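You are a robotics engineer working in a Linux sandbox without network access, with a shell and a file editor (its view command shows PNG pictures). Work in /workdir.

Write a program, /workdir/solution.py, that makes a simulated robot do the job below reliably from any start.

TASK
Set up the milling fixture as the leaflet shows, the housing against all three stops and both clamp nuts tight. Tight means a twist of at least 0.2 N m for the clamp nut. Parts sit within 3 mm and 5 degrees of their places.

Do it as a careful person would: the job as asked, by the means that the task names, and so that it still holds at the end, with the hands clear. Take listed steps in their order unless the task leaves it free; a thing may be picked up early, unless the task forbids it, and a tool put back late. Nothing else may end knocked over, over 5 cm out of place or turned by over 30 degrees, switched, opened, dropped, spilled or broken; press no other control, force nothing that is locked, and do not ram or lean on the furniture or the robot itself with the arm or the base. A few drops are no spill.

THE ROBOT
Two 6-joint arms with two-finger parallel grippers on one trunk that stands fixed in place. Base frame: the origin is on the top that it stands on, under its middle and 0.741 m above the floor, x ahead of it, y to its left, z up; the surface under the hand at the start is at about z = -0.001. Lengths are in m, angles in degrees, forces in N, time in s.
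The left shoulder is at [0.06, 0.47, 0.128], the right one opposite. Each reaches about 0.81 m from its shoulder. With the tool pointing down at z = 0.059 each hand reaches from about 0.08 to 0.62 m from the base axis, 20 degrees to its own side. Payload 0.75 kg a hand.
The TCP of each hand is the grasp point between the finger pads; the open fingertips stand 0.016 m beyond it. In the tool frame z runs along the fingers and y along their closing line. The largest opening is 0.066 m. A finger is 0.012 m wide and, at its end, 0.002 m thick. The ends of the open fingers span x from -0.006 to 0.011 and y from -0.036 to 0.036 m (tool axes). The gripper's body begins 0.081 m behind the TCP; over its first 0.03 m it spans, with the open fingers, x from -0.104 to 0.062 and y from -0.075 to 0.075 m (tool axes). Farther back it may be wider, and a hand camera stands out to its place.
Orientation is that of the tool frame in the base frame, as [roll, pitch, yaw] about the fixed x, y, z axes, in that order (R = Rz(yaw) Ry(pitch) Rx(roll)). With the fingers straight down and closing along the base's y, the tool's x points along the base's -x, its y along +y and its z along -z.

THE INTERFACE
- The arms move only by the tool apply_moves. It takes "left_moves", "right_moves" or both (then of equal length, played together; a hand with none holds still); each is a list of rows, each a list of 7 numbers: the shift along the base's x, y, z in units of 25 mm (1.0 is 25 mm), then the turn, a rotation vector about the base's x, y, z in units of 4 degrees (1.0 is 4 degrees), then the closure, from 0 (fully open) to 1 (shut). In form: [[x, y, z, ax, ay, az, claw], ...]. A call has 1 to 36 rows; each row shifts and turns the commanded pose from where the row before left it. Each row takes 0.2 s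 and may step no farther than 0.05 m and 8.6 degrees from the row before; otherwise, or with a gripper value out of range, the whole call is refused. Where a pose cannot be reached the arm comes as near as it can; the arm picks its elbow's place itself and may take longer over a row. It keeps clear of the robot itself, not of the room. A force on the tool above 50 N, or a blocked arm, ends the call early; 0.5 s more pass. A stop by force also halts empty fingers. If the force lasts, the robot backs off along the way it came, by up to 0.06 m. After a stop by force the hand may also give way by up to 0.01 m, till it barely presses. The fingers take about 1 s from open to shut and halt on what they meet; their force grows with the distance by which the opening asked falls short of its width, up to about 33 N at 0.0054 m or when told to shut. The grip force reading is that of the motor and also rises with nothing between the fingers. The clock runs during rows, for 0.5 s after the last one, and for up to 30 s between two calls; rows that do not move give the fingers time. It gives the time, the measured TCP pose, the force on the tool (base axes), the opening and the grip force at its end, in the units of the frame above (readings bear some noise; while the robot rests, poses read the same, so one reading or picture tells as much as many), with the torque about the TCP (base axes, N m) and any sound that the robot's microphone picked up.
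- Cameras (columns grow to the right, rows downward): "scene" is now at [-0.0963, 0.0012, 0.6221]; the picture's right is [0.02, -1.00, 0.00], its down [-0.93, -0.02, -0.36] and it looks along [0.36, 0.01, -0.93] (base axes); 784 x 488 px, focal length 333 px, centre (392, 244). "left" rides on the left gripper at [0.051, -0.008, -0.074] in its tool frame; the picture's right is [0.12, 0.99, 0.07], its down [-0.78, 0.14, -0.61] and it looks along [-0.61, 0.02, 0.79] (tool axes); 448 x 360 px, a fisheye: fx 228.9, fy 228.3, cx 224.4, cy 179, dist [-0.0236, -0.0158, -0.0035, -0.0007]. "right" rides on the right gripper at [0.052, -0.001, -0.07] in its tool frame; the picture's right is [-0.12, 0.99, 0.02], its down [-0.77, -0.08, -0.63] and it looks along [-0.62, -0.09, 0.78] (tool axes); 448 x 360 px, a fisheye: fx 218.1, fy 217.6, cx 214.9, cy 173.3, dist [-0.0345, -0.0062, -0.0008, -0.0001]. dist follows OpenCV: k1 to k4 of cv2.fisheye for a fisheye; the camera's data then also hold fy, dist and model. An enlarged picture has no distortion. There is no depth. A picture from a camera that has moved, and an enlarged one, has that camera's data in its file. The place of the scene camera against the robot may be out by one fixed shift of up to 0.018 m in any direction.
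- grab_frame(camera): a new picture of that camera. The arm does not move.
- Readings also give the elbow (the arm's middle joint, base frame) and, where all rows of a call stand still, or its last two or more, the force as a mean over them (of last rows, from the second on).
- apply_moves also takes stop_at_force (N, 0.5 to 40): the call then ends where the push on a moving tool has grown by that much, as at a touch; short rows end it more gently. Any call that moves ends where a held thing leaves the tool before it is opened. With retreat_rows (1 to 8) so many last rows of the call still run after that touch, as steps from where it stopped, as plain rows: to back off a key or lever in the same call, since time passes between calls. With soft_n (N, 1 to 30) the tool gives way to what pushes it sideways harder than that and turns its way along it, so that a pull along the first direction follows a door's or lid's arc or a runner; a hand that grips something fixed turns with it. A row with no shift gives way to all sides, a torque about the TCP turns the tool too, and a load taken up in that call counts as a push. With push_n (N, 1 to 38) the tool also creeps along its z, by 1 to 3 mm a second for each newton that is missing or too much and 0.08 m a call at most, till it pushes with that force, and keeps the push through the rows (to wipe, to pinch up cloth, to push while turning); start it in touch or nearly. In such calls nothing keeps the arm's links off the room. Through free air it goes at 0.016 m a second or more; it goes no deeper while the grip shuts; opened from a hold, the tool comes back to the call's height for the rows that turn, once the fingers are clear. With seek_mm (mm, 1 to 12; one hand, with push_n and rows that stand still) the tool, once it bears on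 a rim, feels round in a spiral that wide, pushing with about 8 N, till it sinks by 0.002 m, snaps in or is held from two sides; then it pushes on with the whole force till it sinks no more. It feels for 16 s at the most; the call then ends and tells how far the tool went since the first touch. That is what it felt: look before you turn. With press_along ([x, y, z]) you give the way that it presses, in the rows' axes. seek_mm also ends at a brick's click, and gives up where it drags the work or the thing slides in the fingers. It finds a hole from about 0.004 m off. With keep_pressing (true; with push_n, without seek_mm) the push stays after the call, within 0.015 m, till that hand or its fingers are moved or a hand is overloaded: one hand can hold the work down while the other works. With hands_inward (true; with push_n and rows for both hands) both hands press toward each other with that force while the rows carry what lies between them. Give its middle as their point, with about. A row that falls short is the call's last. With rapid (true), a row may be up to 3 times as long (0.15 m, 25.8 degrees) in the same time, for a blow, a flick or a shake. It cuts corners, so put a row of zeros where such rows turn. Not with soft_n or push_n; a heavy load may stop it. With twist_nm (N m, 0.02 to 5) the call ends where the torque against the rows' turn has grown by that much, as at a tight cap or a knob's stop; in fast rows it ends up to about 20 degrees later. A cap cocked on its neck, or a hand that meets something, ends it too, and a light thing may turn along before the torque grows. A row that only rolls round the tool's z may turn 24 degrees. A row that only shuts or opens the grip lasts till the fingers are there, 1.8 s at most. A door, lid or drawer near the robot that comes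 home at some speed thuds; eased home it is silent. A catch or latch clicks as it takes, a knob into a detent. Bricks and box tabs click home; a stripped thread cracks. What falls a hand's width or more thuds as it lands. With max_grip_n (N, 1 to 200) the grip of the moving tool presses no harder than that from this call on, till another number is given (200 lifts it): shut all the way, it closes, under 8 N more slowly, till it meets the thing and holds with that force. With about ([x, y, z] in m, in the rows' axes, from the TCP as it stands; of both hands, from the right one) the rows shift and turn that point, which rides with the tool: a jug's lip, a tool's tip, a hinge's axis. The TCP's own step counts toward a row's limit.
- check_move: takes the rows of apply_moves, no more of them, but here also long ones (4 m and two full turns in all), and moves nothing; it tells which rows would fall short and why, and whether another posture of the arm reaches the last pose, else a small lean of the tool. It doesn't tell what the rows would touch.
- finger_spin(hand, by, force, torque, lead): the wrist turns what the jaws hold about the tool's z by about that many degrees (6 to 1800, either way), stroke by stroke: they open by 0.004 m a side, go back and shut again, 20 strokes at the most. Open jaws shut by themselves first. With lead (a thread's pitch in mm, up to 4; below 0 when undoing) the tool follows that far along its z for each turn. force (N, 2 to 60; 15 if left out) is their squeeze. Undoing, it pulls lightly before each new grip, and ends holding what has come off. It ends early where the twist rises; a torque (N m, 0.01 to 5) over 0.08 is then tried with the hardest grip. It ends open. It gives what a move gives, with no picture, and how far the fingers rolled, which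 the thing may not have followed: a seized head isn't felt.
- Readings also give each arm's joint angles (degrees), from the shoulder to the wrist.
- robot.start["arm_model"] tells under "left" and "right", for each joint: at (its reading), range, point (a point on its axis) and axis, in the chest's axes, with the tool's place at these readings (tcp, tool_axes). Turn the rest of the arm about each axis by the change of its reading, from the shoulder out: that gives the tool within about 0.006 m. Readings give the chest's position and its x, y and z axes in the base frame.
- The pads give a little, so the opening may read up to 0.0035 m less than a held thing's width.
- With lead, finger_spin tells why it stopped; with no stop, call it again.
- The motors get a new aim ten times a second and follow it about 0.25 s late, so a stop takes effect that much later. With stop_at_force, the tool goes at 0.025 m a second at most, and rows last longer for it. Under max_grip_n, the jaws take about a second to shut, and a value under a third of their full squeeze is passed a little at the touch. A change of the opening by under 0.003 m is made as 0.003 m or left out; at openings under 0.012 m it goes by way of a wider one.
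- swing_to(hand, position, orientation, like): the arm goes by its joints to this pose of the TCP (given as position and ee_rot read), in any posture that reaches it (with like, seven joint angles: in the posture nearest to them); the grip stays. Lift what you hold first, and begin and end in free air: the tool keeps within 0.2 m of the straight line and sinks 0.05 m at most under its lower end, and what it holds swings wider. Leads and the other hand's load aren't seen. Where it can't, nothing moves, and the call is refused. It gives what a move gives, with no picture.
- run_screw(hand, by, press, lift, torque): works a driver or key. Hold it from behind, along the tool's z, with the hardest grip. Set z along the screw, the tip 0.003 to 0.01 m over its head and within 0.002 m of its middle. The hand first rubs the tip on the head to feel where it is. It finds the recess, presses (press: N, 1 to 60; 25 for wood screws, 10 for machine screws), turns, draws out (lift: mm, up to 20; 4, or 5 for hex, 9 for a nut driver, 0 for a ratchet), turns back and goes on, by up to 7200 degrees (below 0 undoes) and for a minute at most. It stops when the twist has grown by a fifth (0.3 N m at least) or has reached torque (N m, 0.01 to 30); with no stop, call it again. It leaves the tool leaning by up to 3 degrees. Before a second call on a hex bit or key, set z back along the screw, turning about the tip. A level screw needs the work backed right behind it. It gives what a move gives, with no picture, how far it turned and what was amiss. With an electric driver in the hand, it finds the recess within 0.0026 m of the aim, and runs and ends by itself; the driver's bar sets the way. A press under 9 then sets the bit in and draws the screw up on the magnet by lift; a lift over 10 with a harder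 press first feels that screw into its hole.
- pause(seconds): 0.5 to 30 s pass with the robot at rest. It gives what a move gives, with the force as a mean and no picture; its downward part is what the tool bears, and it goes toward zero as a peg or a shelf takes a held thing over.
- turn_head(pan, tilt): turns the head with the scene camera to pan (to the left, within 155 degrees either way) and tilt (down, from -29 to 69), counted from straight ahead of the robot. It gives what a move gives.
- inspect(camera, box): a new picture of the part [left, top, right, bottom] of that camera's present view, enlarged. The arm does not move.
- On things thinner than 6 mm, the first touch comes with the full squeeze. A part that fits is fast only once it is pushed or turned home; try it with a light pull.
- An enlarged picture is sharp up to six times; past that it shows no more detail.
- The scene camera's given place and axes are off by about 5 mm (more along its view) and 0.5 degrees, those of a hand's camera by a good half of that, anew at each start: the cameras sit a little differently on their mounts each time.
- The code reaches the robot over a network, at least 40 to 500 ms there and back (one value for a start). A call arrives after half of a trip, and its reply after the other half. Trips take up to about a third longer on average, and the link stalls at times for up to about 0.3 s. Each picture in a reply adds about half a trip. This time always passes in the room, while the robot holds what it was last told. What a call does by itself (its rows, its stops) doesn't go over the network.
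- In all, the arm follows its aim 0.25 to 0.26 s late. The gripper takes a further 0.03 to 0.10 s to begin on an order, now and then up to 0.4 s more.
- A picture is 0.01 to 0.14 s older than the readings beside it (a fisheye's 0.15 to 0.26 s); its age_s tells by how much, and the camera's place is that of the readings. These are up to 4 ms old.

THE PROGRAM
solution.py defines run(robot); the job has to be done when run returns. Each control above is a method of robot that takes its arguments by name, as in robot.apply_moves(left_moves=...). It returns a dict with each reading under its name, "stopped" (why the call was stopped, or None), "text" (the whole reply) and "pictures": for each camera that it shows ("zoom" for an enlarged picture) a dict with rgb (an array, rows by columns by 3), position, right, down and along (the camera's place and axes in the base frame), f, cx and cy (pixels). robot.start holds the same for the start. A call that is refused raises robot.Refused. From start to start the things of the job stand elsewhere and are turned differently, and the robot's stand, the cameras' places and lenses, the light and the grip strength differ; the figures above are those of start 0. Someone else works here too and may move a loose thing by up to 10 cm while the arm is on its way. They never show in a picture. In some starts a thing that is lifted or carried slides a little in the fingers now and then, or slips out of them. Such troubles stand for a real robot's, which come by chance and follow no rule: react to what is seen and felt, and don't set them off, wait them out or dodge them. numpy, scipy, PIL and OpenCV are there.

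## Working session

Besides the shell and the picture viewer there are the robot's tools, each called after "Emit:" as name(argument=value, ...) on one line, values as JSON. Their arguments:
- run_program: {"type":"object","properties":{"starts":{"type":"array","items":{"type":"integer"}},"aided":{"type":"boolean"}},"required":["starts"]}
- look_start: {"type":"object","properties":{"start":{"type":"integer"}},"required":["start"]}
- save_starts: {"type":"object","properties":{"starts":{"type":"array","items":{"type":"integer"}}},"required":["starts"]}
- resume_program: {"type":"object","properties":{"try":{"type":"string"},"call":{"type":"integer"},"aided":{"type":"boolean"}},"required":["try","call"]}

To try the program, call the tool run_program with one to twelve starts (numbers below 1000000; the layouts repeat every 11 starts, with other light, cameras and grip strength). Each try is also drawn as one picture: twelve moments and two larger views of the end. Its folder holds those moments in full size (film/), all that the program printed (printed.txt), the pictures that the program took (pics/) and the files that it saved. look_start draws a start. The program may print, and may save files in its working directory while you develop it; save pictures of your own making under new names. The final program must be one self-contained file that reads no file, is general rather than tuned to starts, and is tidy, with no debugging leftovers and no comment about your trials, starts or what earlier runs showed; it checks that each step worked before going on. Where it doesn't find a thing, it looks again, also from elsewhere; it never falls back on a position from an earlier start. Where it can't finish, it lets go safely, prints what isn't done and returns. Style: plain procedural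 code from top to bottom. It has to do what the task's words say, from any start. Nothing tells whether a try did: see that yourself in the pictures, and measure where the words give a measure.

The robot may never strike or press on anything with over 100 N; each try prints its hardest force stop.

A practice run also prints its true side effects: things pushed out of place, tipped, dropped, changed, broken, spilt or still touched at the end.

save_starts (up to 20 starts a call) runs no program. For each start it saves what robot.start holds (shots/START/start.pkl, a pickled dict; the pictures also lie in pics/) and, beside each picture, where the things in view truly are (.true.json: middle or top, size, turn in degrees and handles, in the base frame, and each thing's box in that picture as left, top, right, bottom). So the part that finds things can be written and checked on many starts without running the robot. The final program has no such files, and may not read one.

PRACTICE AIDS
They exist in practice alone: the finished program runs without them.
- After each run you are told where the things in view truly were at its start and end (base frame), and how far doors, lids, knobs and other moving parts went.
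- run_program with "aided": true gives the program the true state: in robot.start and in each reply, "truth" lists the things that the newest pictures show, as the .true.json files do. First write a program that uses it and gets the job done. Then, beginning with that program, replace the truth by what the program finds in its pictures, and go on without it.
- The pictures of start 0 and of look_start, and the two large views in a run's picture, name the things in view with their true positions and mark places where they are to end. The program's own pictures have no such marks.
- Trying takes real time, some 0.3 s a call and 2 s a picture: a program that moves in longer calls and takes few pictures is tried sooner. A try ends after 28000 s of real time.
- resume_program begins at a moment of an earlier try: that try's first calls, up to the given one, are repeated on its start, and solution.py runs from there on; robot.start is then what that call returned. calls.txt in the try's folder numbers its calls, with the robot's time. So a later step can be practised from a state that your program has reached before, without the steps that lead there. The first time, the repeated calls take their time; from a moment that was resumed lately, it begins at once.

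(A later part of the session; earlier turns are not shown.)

View /workdir/v/a.png

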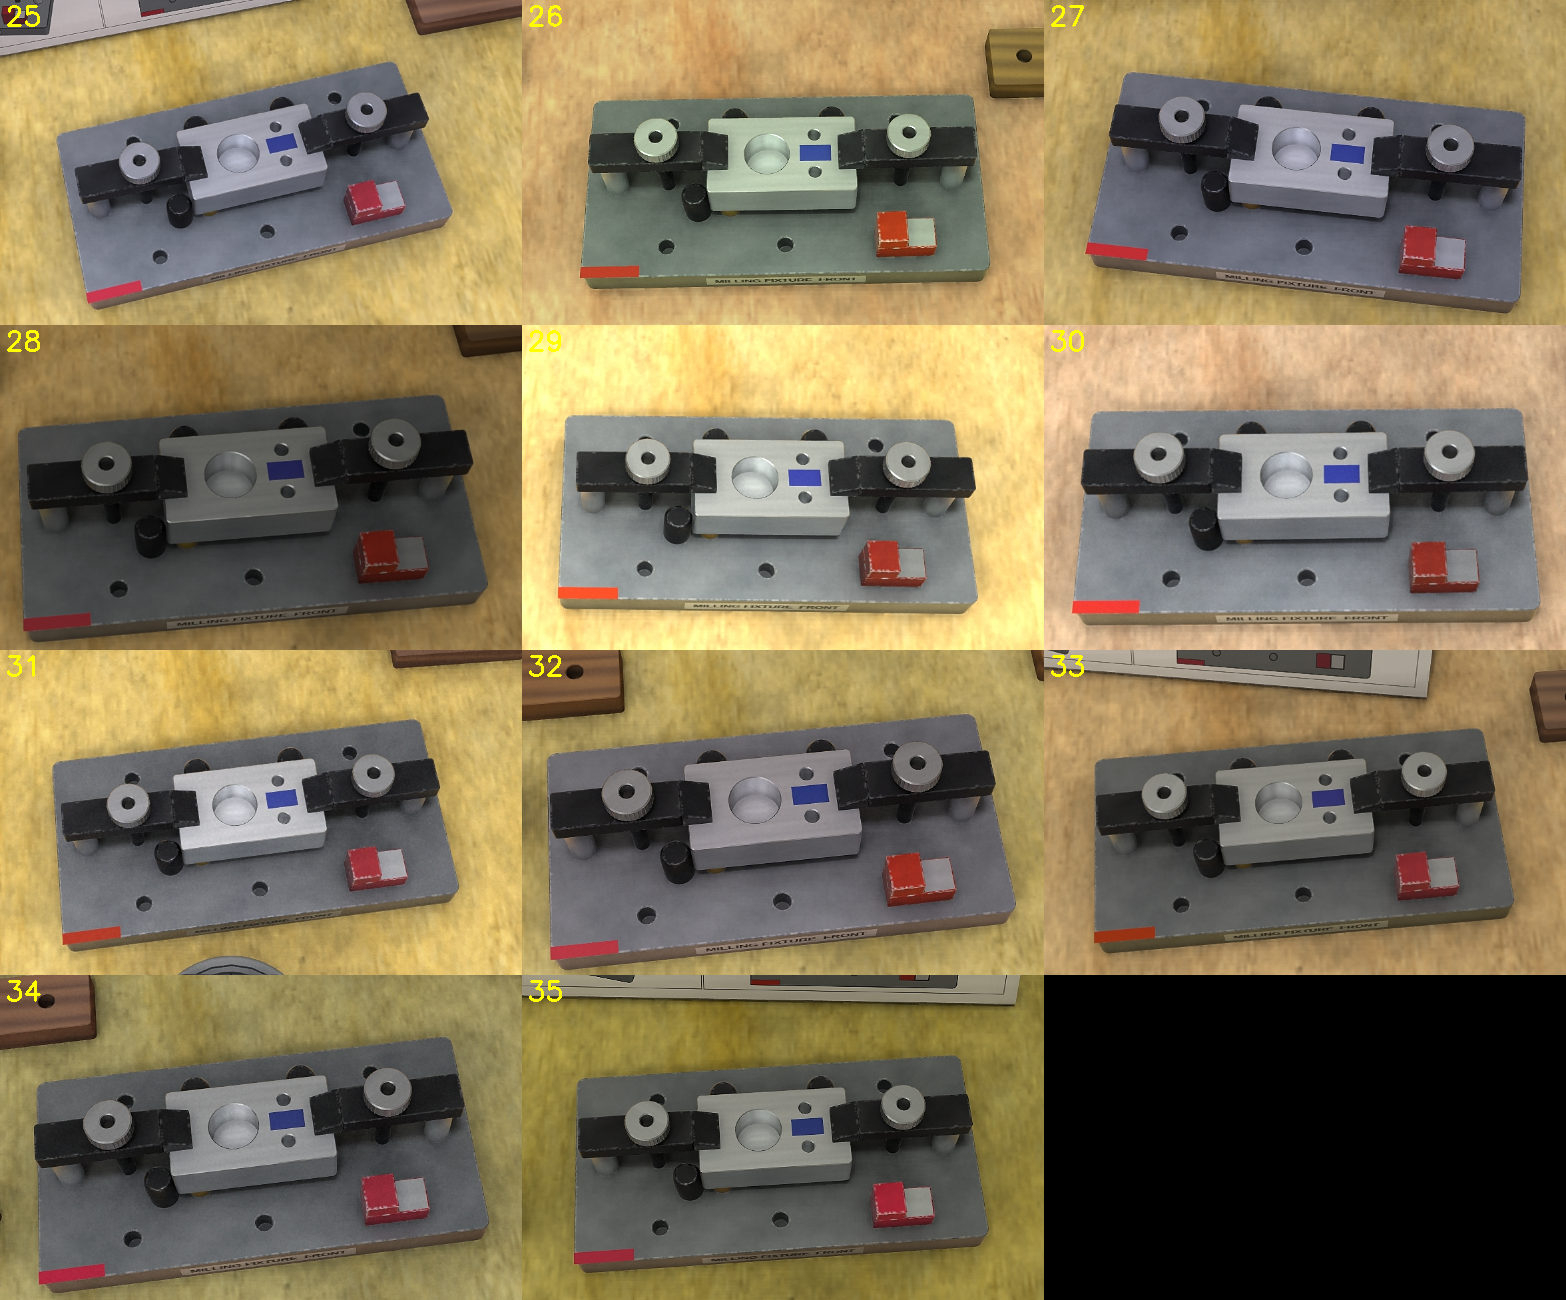

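```bash
cd /workdir && sed -n 560,1160p solution.py
```

```text
    holes, pixels = match_holes(view, pose(), reach, turn)
    if len(holes) < 6:
        return None
    sight = rays(view, pixels)
    flat = view["pose"][:2, 3] - sight[:, :2] * view["pose"][2, 3] / sight[:, 2:]
    factor, middle = np.polyfit(holes[:, :2] @ [1, 1j], flat @ [1, 1j], 1)
    found = pose([middle.real, middle.imag, 0], rot_z(np.angle(factor) / DEG))
    for window in (3, 2):
        found = fit_points(view, found, holes, pixels, loose)[0]
        holes, pixels = hole_rims(view, found, window)
        if len(holes) < 6:
            return None
    found, covariance, misfit = fit_points(view, found, holes, pixels, loose)
    return (inv(found) @ view["pose"], covariance) if misfit < .3 else None


def resized(T, factor):
    return pose(T[:3, 3] * factor, T[:3, :3])


# ---------------------------------------------------------------- matching shapes to pictures

def hidden(points, eye, around):
    """Which points lie behind one of the bodies around, each a pair of solids and their frame."""
    covered = np.zeros(len(points), bool)
    for solids, frame in around:
        back = inv(frame)
        origin = apply(back, eye)
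        sight = apply(back, points) - origin
        for body in solids:
            if not (norm(np.cross(unit(sight), body["middle"] - origin), axis=1) < body["radius"]).any():
                continue
            rate = sight @ body["normals"].T + 1e-9
            crossing = (body["offsets"] - .15 - body["normals"] @ origin) / rate
            enter, leave = np.where(rate < 0, crossing, 0).max(1), np.where(rate > 0, crossing, 1).min(1)
            covered |= np.maximum(enter, 0) < np.minimum(leave, 1)
    return covered


def seen_edges(view, form, frame, others=()):
    """The rows of a shape's edge points that show in a view, and which of them are on its outline."""
    eye = view["pose"][:3, 3]
    edges = form["edges"]
    sight = unit(apply(inv(frame), eye) - edges[:, :3])
    first, second = (sight * edges[:, 6:9]).sum(1), (sight * edges[:, 9:]).sum(1)
    crease = ((edges[:, 6:9] * edges[:, 9:]).sum(1) < .95) & (np.minimum(first, second) > .1)
    outline = (first > 0) != (second > 0)
    edges, outline = edges[crease | outline], outline[crease | outline]
    free = ~hidden(apply(frame, edges[:, :3]), eye, [(form["solids"], frame), *others])
    return edges[free], outline[free]


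def edge_pixels(view, edges, frame):
    """Pixels of edge points and the unit normals of the edges in the picture."""
    pixels = project(view, apply(frame, edges[:, :3]))
    along = unit(project(view, apply(frame, edges[:, :3] + .1 * edges[:, 3:6])) - pixels)
    return pixels, along[:, ::-1] * [1, -1]


def pixels_per_mm(view, point):
    return view["f"] / max(apply(inv(view["pose"]), point)[2], 1)


def gradients(view, blur):
    """Steps of brightness and hue across and down the picture."""
    key = ("gradients", round(blur * 4))
    if key not in view:
        blur = key[1] / 4
        mixed = view["tone"] @ np.float32([[1 / 3, 1.4, 0], [1 / 3, -1.4, 1], [1 / 3, 0, -1]])
        smooth = cv2.GaussianBlur(mixed, (0, 0), blur) * np.float32(np.hypot(blur, 1) * 2.5 / 8)
        view[key] = cv2.Sobel(smooth, -1, 1, 0), cv2.Sobel(smooth, -1, 0, 1)
    return view[key]


def edge_strength(across, down, normal_x, normal_y):
    """The step across an edge of the given normal, and how surely that is such an edge, from 0 to 1."""
    step = ((across * normal_x + down * normal_y) ** 2).sum(-1)
    whole = (across ** 2 + down ** 2).sum(-1) + 1e-9
    return np.sqrt(step), step / (step + .12 ** 2) * (step / whole) ** 4


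def nearest_edges(view, pixels, normals, window, blur):
    """For each edge point the offset to the likeliest edge along its normal, and that edge's strength."""
    offsets = np.linspace(-window, window, 2 * int(window / .5) + 3)
    spots = pixels[:, None] + normals[:, None] * offsets[:, None]
    step, strength = edge_strength(*(sample(g, spots) for g in gradients(view, blur)), *normals.T[:, :, None, None])
    left, middle, right = step[:, :-2], step[:, 1:-1], step[:, 2:]
    strength = strength[:, 1:-1] * (middle > left) * (middle >= right)
    pick = np.arange(len(pixels)), (strength * middle ** .3 * np.exp(-(offsets[1:-1] / window) ** 2)).argmax(1)
    between = (left - right)[pick] / np.minimum(2 * (left - 2 * middle + right)[pick], -1e-6)
    return offsets[1:-1][pick[1]] + np.clip(between, -1, 1) * (offsets[1] - offsets[0]), strength[pick]


def refine(sights, form, guess, scale, freedom, window):
    """Fit a shape's edges to pairs of a view and the bodies that may hide it.

    The columns of freedom are the shifts and turns, in the shape's frame, that are to be expected.
    Gives the pose and the share of its edges that the pictures bear out.
    """
    x, score = np.zeros(freedom.shape[1]), 0.0
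    for reach in (window, window, window * .6, window * .4, 0, 0):
        T = guess @ from_vector(freedom @ x)
        terms = []
        for view, others in sights:
            edges, outline = seen_edges(view, form, scaled(T, scale), others)
            pixels, normals = edge_pixels(view, edges, scaled(T, scale))
            inside = in_picture(view, pixels, 3)
            if inside.sum() < 12:
                continue
            edges, outline, pixels, normals = edges[inside], outline[inside], pixels[inside], normals[inside]
            zoom = pixels_per_mm(view, apply(T, edges[:, :3].mean(0) * scale))
            fine = max(.9, .3 * zoom)
            span = max(reach * zoom, 2 * fine)
            offsets, strength = nearest_edges(view, pixels, normals, span, max(.7, .14 * zoom))
            slopes = [((project(view, apply(guess @ from_vector(freedom @ (x + dx)), edges[:, :3] * scale)) - pixels)
                       * normals).sum(1) / .01 for dx in np.eye(len(x)) * .01]
            terms.append(np.c_[np.transpose(slopes) / fine, offsets / fine, strength, np.where(outline, 1, .4),
                               np.full(len(pixels), .35 * span / fine)])
        if not terms:
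            return T, 0.0
        terms = np.concatenate(terms)
        slopes, (offsets, strength, worth, limit) = terms[:, :-4], terms[:, -4:].T
        change = np.zeros(len(x))
        for _ in range(6):
            weights = strength * worth / (1 + ((slopes @ change - offsets) / limit) ** 2) ** 2 * .5
            change = np.linalg.solve((slopes.T * weights) @ slopes + np.eye(len(x)), (slopes.T * weights) @ offsets - x)
        x += change
        score = np.average(strength * np.exp(-(slopes @ change - offsets) ** 2 / 2), weights=worth)
    return guess @ from_vector(freedom @ x), score


def edge_maps(view, shrink):
    """Widened edge strengths for eight directions in the picture made smaller."""
    key = ("maps", shrink)
    if key not in view:
        across, down = (cv2.resize(g, None, fx=1 / shrink, fy=1 / shrink, interpolation=cv2.INTER_LINEAR)
                        for g in gradients(view, .7 * shrink))
        maps = [edge_strength(across, down, *np.float32(rot_z(22.5 * i)[:2, 0]))[1] for i in range(8)]
        view[key] = np.array([np.pad(cv2.blur(cv2.dilate(m, np.ones((3, 3))), (3, 3)) - .7 * cv2.blur(m, (13, 13)), 1)
                              for m in maps])
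    return view[key]


def sweep(view, form, frame, others, shifts, cell):
    """Rough scores of a shape at many shifts from its frame."""
    edges, outline = seen_edges(view, form, frame, others)
    edges = np.concatenate([edges[outline], edges[~outline][::2]])
    if len(edges) < 12:
        return np.zeros(len(shifts))
    edges = edges[np.linspace(0, len(edges) - 1, min(len(edges), 70)).astype(int)]
    normals = edge_pixels(view, edges, frame)[1]
    direction = np.round(np.arctan2(normals[:, 1], normals[:, 0]) * 8 / np.pi).astype(int) % 8
    shrink = max(1, round(cell * pixels_per_mm(view, frame[:3, 3]) / 2))
    maps = edge_maps(view, shrink)
    pixels = (project(view, apply(frame, edges[:, :3]) + shifts[:, None]) + .5) / shrink + 1
    column, row = np.clip(pixels, 0, np.array(maps.shape[:0:-1]) - 1).astype(int).transpose(2, 0, 1)
    return maps[direction, row, column].mean(1)


def on_a_top(T, spread, turn, height=0.0, tilt=0.0):
    """The freedom of a thing that lies on something: it may slide and turn, and little else."""
    back = T[:3, :3].T
    return np.kron(np.eye(2), back) * [spread, spread, height, tilt, tilt, turn]


# ---------------------------------------------------------------- what stands where

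def placed(job, kind, T):
    return SHAPES[kind]["solids"], scaled(T, job["scale"])


def bodies(job, without=None, racks=True):
    """Everything that is known to stand in the room, as pairs of solids and their frame."""
    held = [arm["held"] for arm in job["arms"]]
    things = [thing for thing in job["things"] if not any(thing is other for other in (without, *held))]
    return ([placed(job, thing["kind"], thing["pose"]) for thing in things] + job["racks"] * racks
            + [placed(job, "plate", job["plate"]), (MAST, pose())]
            + [(ARM_FOOT, pose(arm["shoulder"] * [1, 1, 0])) for arm in job["arms"]])


def bodies_near(job, without, T):
    return [body for body in bodies(job, without) if body[0] is MAST or norm((body[1] - T)[:2, 3]) < 400]


def distances(points, solids, frame):
    """About how far each point lies outside a body, up to 30 mm."""
    local, gaps = apply(inv(frame), points), np.full(len(points), 30.0)
    for body in solids:
        near = ((local - body["middle"]) ** 2).sum(1) < (body["radius"] + 30) ** 2
        if near.any():
            gaps[near] = np.minimum(gaps[near], (local[near] @ body["normals"].T - body["offsets"]).max(1))
    return gaps


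def lattice(outlines, counts):
    """Points all through a body between oblong outlines."""
    a, b, c = (t.reshape(-1, 1) for t in np.meshgrid(*(np.linspace(0, 1, n) for n in counts)))
    layers = [o[0] + a * (o[1] - o[0]) + b * (o[3] - o[0]) for o in outlines]
    return np.concatenate([low + c * (high - low) for low, high in zip(layers, layers[1:])])


FINGER_POINTS = np.r_[lattice(FINGER_END, (5, 3, 9)), lattice(FINGER_ROOT, (6, 3, 4))]
HAND_POINTS = np.concatenate([lattice(part, (6, 6, 3)) for part in HAND])


def hand_gaps(job, T, width, around):
    """The room between the hand at T and the table and each body, less a margin that grows behind the fingertips."""
    finger = FINGER_POINTS + [0, width / 2, 0]
    points = np.r_[finger, finger * [1, -1, 1], HAND_POINTS]
    margin, points = .5 + .05 * (FINGERTIPS[2] - points[:, 2]), apply(T, points)
    return np.array([(gaps - margin).min() for gaps in
                     [points[:, 2] - job["table"], apply(inv(job["arms"][1]["wall"]), points)[:, 1] + 15]
                     + [distances(points, *body) for body in around]])


def clearance(job, T, width):
    return hand_gaps(job, T, width, bodies(job)).min()


def tumbled(pitch=0, spin=0):
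    return rot_y(pitch) @ rot_z(spin)


def seat_pose(job, seat):
    """A seat is a place in the plate's frame with a turn about z; one on the table also tells the part's tumble."""
    return job["plate"] @ pose(np.array(seat[:3]) * job["scale"], rot_z(seat[3]) @ tumbled(*seat[4:]))


def on_the_table(seat):
    return len(seat) > 4


def upright(T):
    return T[2, 2] > .9


def shows_turn(form, T):
    return not form["round"] or abs(T[2, 2]) < .9


def resting_freedom(form, T, spread, turn, height=0.0):
    """The freedom of a part at rest; the slope of one that leans is open too."""
    leaning = np.abs(T[2, :3]).max() < .98
    return on_a_top(T, spread, turn * shows_turn(form, T), height + leaning, 6 * leaning)


def floor_under(T):
    """What hides the pegs of a part that stands upright at T."""
    return [(FLOOR, T)] if upright(T) else []


def middle_of(job, kind, T):
    return apply(T, SHAPES[kind]["middle"] * job["scale"])


def resting_height(kind, tumble):
    return -(SHAPES[kind]["corners"] @ tumbled(*tumble)[2]).min()


def open_steps(job):
    return [step for step in STEPS if not any(thing["done"] and thing["seat"] == step[1] for thing in job["things"])]


def lacking(job):
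    """The kinds of which not all parts have been found."""
    known = [thing["kind"] for thing in job["things"]]
    return [kind for kind in dict(STEPS) if known.count(kind) < sum(step[0] == kind for step in STEPS)]


# ---------------------------------------------------------------- measuring the robot against the plate

# Views of the plate: wrist roll, tilt outward, tilt sideways, distance of the camera.
CALIBRATION_VIEWS = ((0, 35, 0, 300), (-70, 20, 18, 240), (-150, 5, 0, 200), (-75, 0, 0, 190), (0, -5, 0, 190),
                     (75, 0, 0, 190), (150, 5, 0, 200), (70, 20, -18, 240), (0, 5, 0, 290))


def adjust(job):
    """Fit the plate's pose and size and the errors of both arms and all cameras to what has been seen.

    Gives the misfit, which is about 1 or less when all agrees.
    """
    arms = job["arms"]
    spread = np.r_[50, 50, 8, 20, .08, 11, 11, 12, .6, .6, .6, ERROR_SPREAD, ERROR_SPREAD]

    def unpack(x):
        y = x * spread
        plate = pose([*job["first plate"][:2, 3] + y[:2], PLATE_HEIGHT - 3 + y[2]],
                     rot_z(heading(job["first plate"][:, 0]) + y[3]))
        return plate, 1 + y[4], given_camera(job["lens"]) @ from_vector(y[5:11]), y[11:].reshape(2, -1)

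    def misfit(x):
        plate, scale, camera, errors = unpack(x)
        terms = [x, job["sight"][1] @ to_vector(job["sight"][0] @ inv(resized(inv(plate) @ camera, 1 / scale)))]
        for arm, own in zip(arms, errors):
            seat = from_vector(own[18:]) @ arm["mount"]
            terms += [(apply(seat, tip) - FINGERTIPS) / .25 for tip in arm["fingertips seen"]]
            for q, seen, weight in arm["sights"]:
                expected = resized(inv(plate) @ true_pose(arm, q, own) @ seat, 1 / scale)
                terms.append(weight @ to_vector(seen @ inv(expected)))
        return np.concatenate(terms)

    fit = least_squares(misfit, job.get("fit", np.zeros(len(spread))), max_nfev=5, method="dogbox", x_scale=10)
    job["fit"] = fit.x
    job["plate"], job["scale"], job["camera"], errors = unpack(fit.x)
    job["table"] = job["plate"][2, 3] - PLATE_HEIGHT * job["scale"]
    for arm, own in zip(arms, errors):
        arm["errors"] = own
    return np.sqrt(np.mean(fit.fun[len(spread):] ** 2))


def sight_weight(covariance):
    return np.linalg.cholesky(inv(covariance + np.diag([.3, .3, .25, .06, .06, .05]) ** 2)).T


def look_at_plate(job, arm, roll, outward, sideways, distance):
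    """Take the hand to one view of the plate and note where its camera truly is."""
    aim = apply(job["plate"], [-np.sign(arm["shoulder"][1]) * 25, 10, 0])
    turn = rot_z(heading(aim - arm["shoulder"])) @ rot_x(sideways) @ rot_y(180 - outward) @ rot_z(roll)
    gaze = turn @ rot_y(-45 if distance > 250 and outward < 20 else -12)[:, 2]
    goal = pose(aim - gaze * distance - turn @ arm["mount"][:3, 3], turn)
    goal[2, 3] = max(goal[2, 3], 130)
< truncated lines 322-332 >
...job, view)


def look_at_fingers(arm):
    """Find the empty fingers in the hand's own picture, which tells how its camera sits."""
    view = dict(hand_view(arm, apply(tool_pose(arm), box_corners((-12, -48, -10), (14, 48, 18)))), pose=arm["mount"])
    form = shape(fingers(arm["width"], [FINGER_END]))
    form["edges"] = form["edges"][form["edges"][:, 2] > -10]
    edges, outline = seen_edges(view, form, pose())
    form["edges"] = edges[outline]
    shifts = np.array(list(itertools.product(np.arange(-13.5, 14, 1.5), repeat=3)))
    guess = pose(shifts[sweep(view, form, pose(), [], shifts, 1.5).argmax()])
    found, score = refine([(view, [])], form, guess, 1, np.eye(6)[:, :3] * 8, 2)
    if score > .5:
        arm["fingertips seen"].append(apply(inv(arm["mount"]) @ found, FINGERTIPS))


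# ---------------------------------------------------------------- finding the parts

def pixel_index(view, points):
    return tuple(np.clip(project(view, points)[:, ::-1] + .5, 0, np.array(view["rgb"].shape[:2]) - 1).astype(int).T)


def tints(view, points):
    if "tints" not in view:
        view["tints"] = cv2.blur(view["tone"], (5, 5)) @ np.float32([[1 / 3, 1, 0], [1 / 3, -1, 1], [1 / 3, 0, -1]])
    return view["tints"][pixel_index(view, points)]


def changed(view, points):
    """Which points look otherwise than at the start."""
    return view["change"][pixel_index(view, points)] > .12 if "change" in view else np.zeros(len(points))


def has_colour(view, points, colour):
    """Which points show a colour. Where the picture has changed a part may lie that mirrors other things than before."""
    middle, spread = COLOURS[colour]
    return (np.abs(tints(view, points) - view["grey"] - middle) / spread).max(1) < 1 + 1.2 * changed(view, points)


def plate_grey(job, view):
    spots = np.array(list(itertools.product(range(-120, 121, 20), (-58, -30, 8, 58), [0])))
    return np.median(tints(view, apply(job["plate"], spots * job["scale"])), axis=0)


def ground(low, high, cell):
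    return np.mgrid[low[0]:high[0]:cell, low[1]:high[1]:cell, 0:1].reshape(3, -1).T


def table_views(job):
    """Enlarged pictures of the table from the head, each with the places that it is to be searched at."""
    views = []
    for x, y in itertools.product((-140, 150, 440), (-620, -207, 207)):
        view = scene_view(job, box_corners((x - 30, y - 30, 0), (min(x + 320, 690), y + 445, 50)))
        change = np.abs(cv2.blur(view["tone"] - job["first tones"].setdefault((x, y), view["tone"]), (5, 5))).max(2)
        view.update(grey=job["grey"], change=cv2.blur(change, (7, 7)))
        places = ground((x, y), (min(x + 290, 660), y + 415), 2.5)
        beside_the_mast = (places[:, 0] > 50) | (np.abs(places[:, 1]) > 50)
        likely = (places[:, 0] < 445) | changed(view, places + UP * (job["table"] + 8))
        views.append(dict(view, places=places[beside_the_mast & likely]))
    return views


def distinct(entries, apart, most):
    """The best of entries that begin with a score and a pose, without those that are much the same as a better one."""
    chosen = []
    for score, T, *rest in sorted(entries, key=lambda entry: -entry[0]):
        if len(chosen) < most and all(norm((T - U)[:3, 3]) > apart or (T * U)[:3, :3].sum() < 2 for _, U, *_ in chosen):
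            chosen.append((score, T, *rest))
    return chosen


def search(job, views, kind, rests, around, cell=2.5, most=8):
    """Pairs of score and pose for a shape in one of the poses that it can rest in. What is new in a picture counts more."""
    form, scale = SHAPES[kind], job["scale"]
    rough, found = [], []
    for view in views:
        free = view["places"][~hidden(view["places"] + UP * middle_of(job, kind, rests[0]), view["pose"][:3, 3], around)]
        for rest in rests:
            places = free
            for spot, colour in form["spots"]:
                places = places[has_colour(view, places + apply(scaled(rest, scale), spot), colour)]
            patches = places[:, :2] // (60 * cell) @ [100, 1]
            for near in (places[patches == patch] for patch in np.unique(patches)):
                frame, new = shifted(rest, near.mean(0)), .15 * changed(view, near + middle_of(job, kind, rest))
                scores = new + sweep(view, form, scaled(frame, scale), floor_under(frame), near - near.mean(0), cell)
                rough += [(scores[i], shifted(rest, near[i]), view, new[i]) for i in np.argsort(-scores)[:40] if scores[i] > .15]
    for _, T, view, new in distinct(rough, .3 * form["size"], most):
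        T, score = refine([(view, floor_under(T) + around)], form, T, scale, resting_freedom(form, T, 2 * cell, 5), 1.5 * cell)
        found.append((score + new, T))
    return found


def resting_poses(job, kind, tumble=(), height=0):
    """A part turned all round at a height over the table or, if it has tumbled, with its lowest spot on the table."""
    corners = SHAPES[kind]["corners"] @ tumbled(*tumble).T
    origin = -corners[corners[:, 2] < corners[:, 2].min() + .1].mean(0) if tumble else UP * height
    T = pose(UP * job["table"] + origin * job["scale"], tumbled(*tumble))
    return [pose(rotation=rot_z(yaw)) @ T for yaw in np.arange(0, 360, 7.5 if shows_turn(SHAPES[kind], T) else 360)]


def on_top(job, view, lowest=0):
    """A view whose places are raised where a rack, the plate or the housing stands."""
    places = view["places"] + UP * lowest * job["scale"]
    housings = [placed(job, "housing", thing["pose"]) for thing in job["things"] if thing["kind"] == "housing"]
    for solids, frame in [*job["racks"], placed(job, "plate", job["plate"]), *housings]:
        top = apply(frame, solids[0]["corners"])[:, 2].max()
        places[distances(places * [1, 1, 0] + UP * (top - 1), solids[:1], frame) < 0, 2] = top - job["table"]
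    return dict(view, places=places)


def seen_at(job, views, kind, T, around=()):
    """How well a part shows close to a pose, and its pose there."""
    view = min(views, key=lambda view: norm(view["places"] - T[:3, 3], axis=1).min())
    freedom = resting_freedom(SHAPES[kind], T, 2, 2)
    return refine([(view, [*floor_under(T), *around])], SHAPES[kind], T, job["scale"], freedom, 2.5)[::-1]


def sightings(job, views, kind, step):
    """Pairs of score and pose for the parts of a kind. Once a step is in hand they may have fallen, or be in its seat."""
    form, around = SHAPES[kind], [body for body in bodies(job, racks=False) if body[0] is not MAST]
    if not step:
        return search(job, views, kind, resting_poses(job, kind, height=form["pegged"] * RACK_HEIGHT), around)
    raised = [on_top(job, view, resting_height(kind, ())) for view in views]
    finds = search(job, raised, kind, resting_poses(job, kind), around)
    raised = [on_top(job, view) for view in views]
    for tumble in form["tumbles"]:
        rests = resting_poses(job, kind, tumble)
        finds += [(score - (.08 if tumble[0] % 90 else .03), T) for score, T in search(job, raised, kind, rests, around)]
    for height in {"strap": (0, 10), "nut": (0, -3, -6)}.get(kind, [0]) if step[0] == kind else []:
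        finds.append(seen_at(job, views, kind, shifted(seat_pose(job, step[1]), UP * height), around))
    return finds


def stands_alone(job, kind, T):
    """Whether a part at T neither cuts into a known thing nor is one of its own kind seen at a wrong height."""
    middle = middle_of(job, kind, T)
    inside = middle + .7 * (np.r_[apply(T, SHAPES[kind]["solids"][0]["corners"] * job["scale"]), [middle]] - middle)
    in_line = np.r_[inside, middle + np.outer(np.arange(-32, 33, 4), unit(job["camera"][:3, 3] - middle))]
    gaps = [distances(in_line if thing["kind"] == kind else inside, *placed(job, thing["kind"], thing["pose"]))
            for thing in job["things"]]
    gaps += [distances(inside, solids[:1], frame) + 6 for solids, frame in (*job["racks"], placed(job, "plate", job["plate"]))]
    return np.concatenate(gaps).min() > 0


def watch(job, aim, distance, sides):
    """Take the nearer hand to look at a spot on a slant, from the easiest of some sides. Gives that arm, or None."""
    arm = job["arms"][int(aim[1] < 0)]
    make_way(job, arm)
    arm["claw"] = 0.0
    goals = [pointing_down(aim + rot_z(side) @ [-.55, 0, .84] * (distance + more), side) for more in (0, 50) for side in sides]
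    room = [min(5, leeway(arm, T), clearance(job, T, WIDEST) - 8, norm((T[:3, 3] - arm["shoulder"])[:2]) - 180) for T in goals]
    return arm if max(room) > 0 and travel(job, arm, goals[np.argmax(room)]) else None


def fit_at_rest(job, kind, T, sights, tilt):
    """Fit a part to several views. Gives how much of their edges it explains, less if it leans, its score and its pose."""
    form, scale = SHAPES[kind], job["scale"]
    T = refine(sights, form, T, scale, on_a_top(T, 3, 5 * shows_turn(form, T), 3, tilt), 3)[0]
    gap = apply(T, form["corners"] * scale)[:, 2].min() - job["table"]
    if gap < 3:
        T = refine(sights, form, shifted(T, -gap * UP), scale, on_a_top(T, 2, 3 * shows_turn(form, T), .15), 2)[0]
    scores = np.array([refine([sight], form, T, scale, np.eye(6)[:, :3] * .4, 1)[1] for sight in sights])
    counts = [len(seen_edges(view, form, scaled(T, scale), others)[0]) + 1 for view, others in sights]
    leaning = np.abs(T[2, :3]).max() < .9999
    return (scores - .35 - .04 * leaning) @ counts * stands_alone(job, kind, T), np.average(scores, weights=counts), T


def best_pose(job, kind, middle, sights):
    """Of all poses that a part can rest in near a place, the one that the views bear out best; None if none fits."""
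    form, scale, fits = SHAPES[kind], job["scale"], []
    shifts = np.mgrid[-20:21:2.5, -20:21:2.5, -25:26:2.5].reshape(3, -1).T
    for tumble in [(), *form["tumbles"]]:
        lowest, finds = resting_height(kind, tumble) * scale + job["table"] - 2, []
        for rest in resting_poses(job, kind, tumble):
            T = shifted(rest, middle - middle_of(job, kind, rest))
            steps = shifts[shifts[:, 2] + T[2, 3] > min(lowest, T[2, 3] + 20)]
            scores = sum(sweep(view, form, scaled(T, scale), others[:1] + floor_under(T), steps, 2.5) for view, others in sights)
            finds += [(scores[i], shifted(T, steps[i])) for i in np.argsort(-scores)[:30]]
        fits += [fit_at_rest(job, kind, T, sights, tilt) for _, T in distinct(finds, 6, 3) for tilt in (0, 6)]
    explained, score, T = max(fits, key=lambda fit: fit[0])
    return T if explained > 6 * len(sights) and score > .39 else None


def examine(job, kind, T):
    """Look with a hand from two sides, across its length if can be, at what may be a part. Gives its pose, or None."""
    middle, reach, sights = middle_of(job, kind, T), SHAPES[kind]["size"] / 3 + 18, []
    sides = heading(T[:, 0]) + np.array([65, -65, 115, -115, 90, -90, 35, -35, 145, -145, 0, 180])
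    for _ in range(2):
        arm = watch(job, middle, 110, sides)
        if arm:
            sights.append((hand_view(arm, box_corners(middle - reach, middle + reach)), [own_fingers(arm), *bodies(job)]))
            sides = sides[np.abs(wrapped(sides - heading(-tool_pose(arm)[:, 0]))) > 58]
    return best_pose(job, kind, middle, sights) if sights else None


def survey(job, views, step=None):
    """Add the lacking parts to the known things, the likeliest first. Once a step is in hand, each is examined first."""
    found, examined = [], []
    for kind in lacking(job):
        for score, T in sightings(job, views, kind, step):
            found.append((score - min(.2, norm((T - job["last seen"].get(kind, T))[:2, 3]) / 1500), score, kind, T))
    for rank, score, kind, T in sorted(found, key=lambda entry: -entry[0]):
        middle = middle_of(job, kind, T)
        if score < .3 or kind not in lacking(job) or not stands_alone(job, kind, T):
            continue
        if step:
            if len(examined) > 7 or any(other == kind and norm(middle - place) < 18 for other, place in examined):
                continue
            examined.append((kind, middle))
            T = examine(job, kind, T)
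        if T is not None:
            job["things"].append({"kind": kind, "pose": T, "seat": None, "done": False, "meant for": step and step[1],
                                  "examined": bool(step)})


def find_plate(job):
    """Find the plate again from the head, with whatever is on it by now."""
    def fit(T):
        parts = [placed(job, thing["kind"], T @ inv(here) @ thing["pose"]) for thing in job["things"] if thing["seat"]]
        return refine([(view, parts)], SHAPES["plate"], T, job["scale"], on_a_top(T, 4, 1), 5)

    here = job["plate"]
    view = scene_view(job, here[:3, 3] + box_corners((-190, -270, 0), (190, 270, 0)))
    fits = [fit(here)]
    if fits[0][1] < .5:
        view.update(places=ground(here[:2, 3] - 130, here[:2, 3] + 130, 3), grey=job["grey"])
        rests = [pose(UP * here[2, 3], rot_z(turn) @ here[:3, :3]) for turn in range(-50, 51, 2)]
        fits += [fit(T) for _, T in search(job, [view], "plate", rests, [], 3, 3)]
    plate, score = max(fits, key=lambda entry: entry[1])
    if score > .35:
        set_plate(job, plate)


def hand_table_views(job):
    """Pictures of the table from the hands, for what the head can't see."""
    views = []
    for y, x in itertools.product((-450, -225, 0, 225, 450), (70, 290)):
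        aim = np.array([x, y, job["table"]])
        arm = watch(job, aim, 240, range(0, 360, 30))
        if arm:
            view = hand_view(arm, aim + box_corners((-140, -140, 0), (140, 140, 30)))
            views.append(dict(view, places=ground(aim - 115, aim + 115, 2.5), grey=arm["grey"]))
    return views


def find_leaflet(job):
    view = scene_view(job, np.array([(260, -420, 0), (260, 420, 0), (560, -380, 200), (560, 380, 200)]))
    view.update(places=ground((240, -260), (560, 300), 8), grey=job["grey"])
    rests = [pose(UP * job["table"], rot_z(yaw) * size / job["scale"])
             for yaw in range(-118, -61, 4) for size in np.arange(.91, 1.1, .03)]
    for score, T in search(job, [view], "leaflet", rests, [], 8, 1):
        job["things"] = [{"kind": "leaflet", "pose": T, "seat": None, "done": True}]


def find_wall(job):
    """A wall stands a little beyond the table's right edge. Gives its frame, with y into the room."""
    view = scene_view(job, box_corners((150, -850, 0), (480, -430, 0)))
    x, y = np.mgrid[190:430:8, -800:-490:3]
    warmth = tints(view, np.c_[x.ravel(), y.ravel(), np.full(x.size, job["table"])])[:, 1:].sum(1).reshape(x.shape)
    edge = y[0, ndimage.gaussian_filter1d(warmth, 3, order=1, mode="nearest").argmax(1)]
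    slope, offset = theilslopes(edge, x[:, 0])[:2]
    return pose((0, min(offset - 45, -590), 0), rot_z(np.arctan(slope) / DEG))


def note_racks(job):
    """The racks lie under the rows of pegged parts."""
    feet = [thing["pose"][:3, 3] for thing in job["things"] if SHAPES[thing["kind"]]["pegged"]]
    for a, b in itertools.combinations(feet, 2):
        length = norm(b - a) / job["scale"]
```

```bash
cd /workdir && grep -n "def gap_report" -A32 src/dbg.py; ls runs/033_start30/pics | grep png | sort -n | tail -5
```

```text
70:def gap_report(job, tag="END"):
71-    s = job["scale"]; H = [t for t in job["things"] if t["kind"] == "housing" and t["seat"]]
72-    if not H: return
73-    arm = job["arms"][1]; out = []; make_way(job, arm)
74-    eye = apply(job["plate"], np.array([-53, 31, 0]) * s) + UP * 200
75-    goals = [pointing_down([0, 0, 0], heading(job["plate"][:, 0]) + yaw) for yaw in (-30, 0, -60, 30, 60)]
76-    goals = [shifted(T, eye - (T @ camera_seat(arm))[:3, 3]) for T in goals]
77-    goal = min(goals, key=lambda T: leeway(arm, T) < 0 or clearance(job, T, 66) < 5)
78-    arm["claw"] = 0.0
79-    travel(job, arm, goal); settle(arm, goal, (2, 5))
80-    view = hand_view(arm, apply(job["plate"], box_corners((-95, -58, 0), (60, 58, 42)) * s))
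81-    parts = [b for b in bodies(job) if b[0] is not SHAPES["plate"]["solids"]] + [own_fingers(arm)]
82-    plate, p = refine([(view, parts)], SHAPES["plate"], job["plate"], s, on_a_top(job["plate"], 2, .5, .5), 3); set_plate(job, plate)
83-    view = hand_view(arm, apply(job["plate"], box_corners((-72, -33, 20), (54, 50, 42)) * s))
84-    B, b = refine([(view, bodies(job, H[0]) + [own_fingers(arm)])], SHAPES["housing"], H[0]["pose"], s, on_a_top(H[0]["pose"], 2, 1), 2)
85-    for hole in HOLES[3:6]:
86-        P = [t for t in job["things"] if t["seat"] and norm(np.array(t["seat"][:3]) - hole) < 1][0]
87-        A, a = refine([(view, bodies(job, P) + [own_fingers(arm)])], SHAPES["stop pin"], P["pose"], s, on_a_top(P["pose"], 2, 0), 2)
88-        c = (inv(B) @ A)[:3, 3]
89-        out.append("%.2f(%.1f)%s" % (max(c[1] - 28 * s, -c[0] - 50 * s) - 9.5 * s, a, ((inv(plate) @ A)[:2, 3] - hole[:2] * s).round(1)))
90-    log(tag, "gaps", view["id"], *out, "H", to_vector(inv(plate) @ B)[[0, 1, 5]].round(1), b, p)
91-    if tag == "END": park(job, arm)
953_zoom.png
954_zoom.png
1055_zoom.png
1058_zoom.png
1059_zoom.png
```

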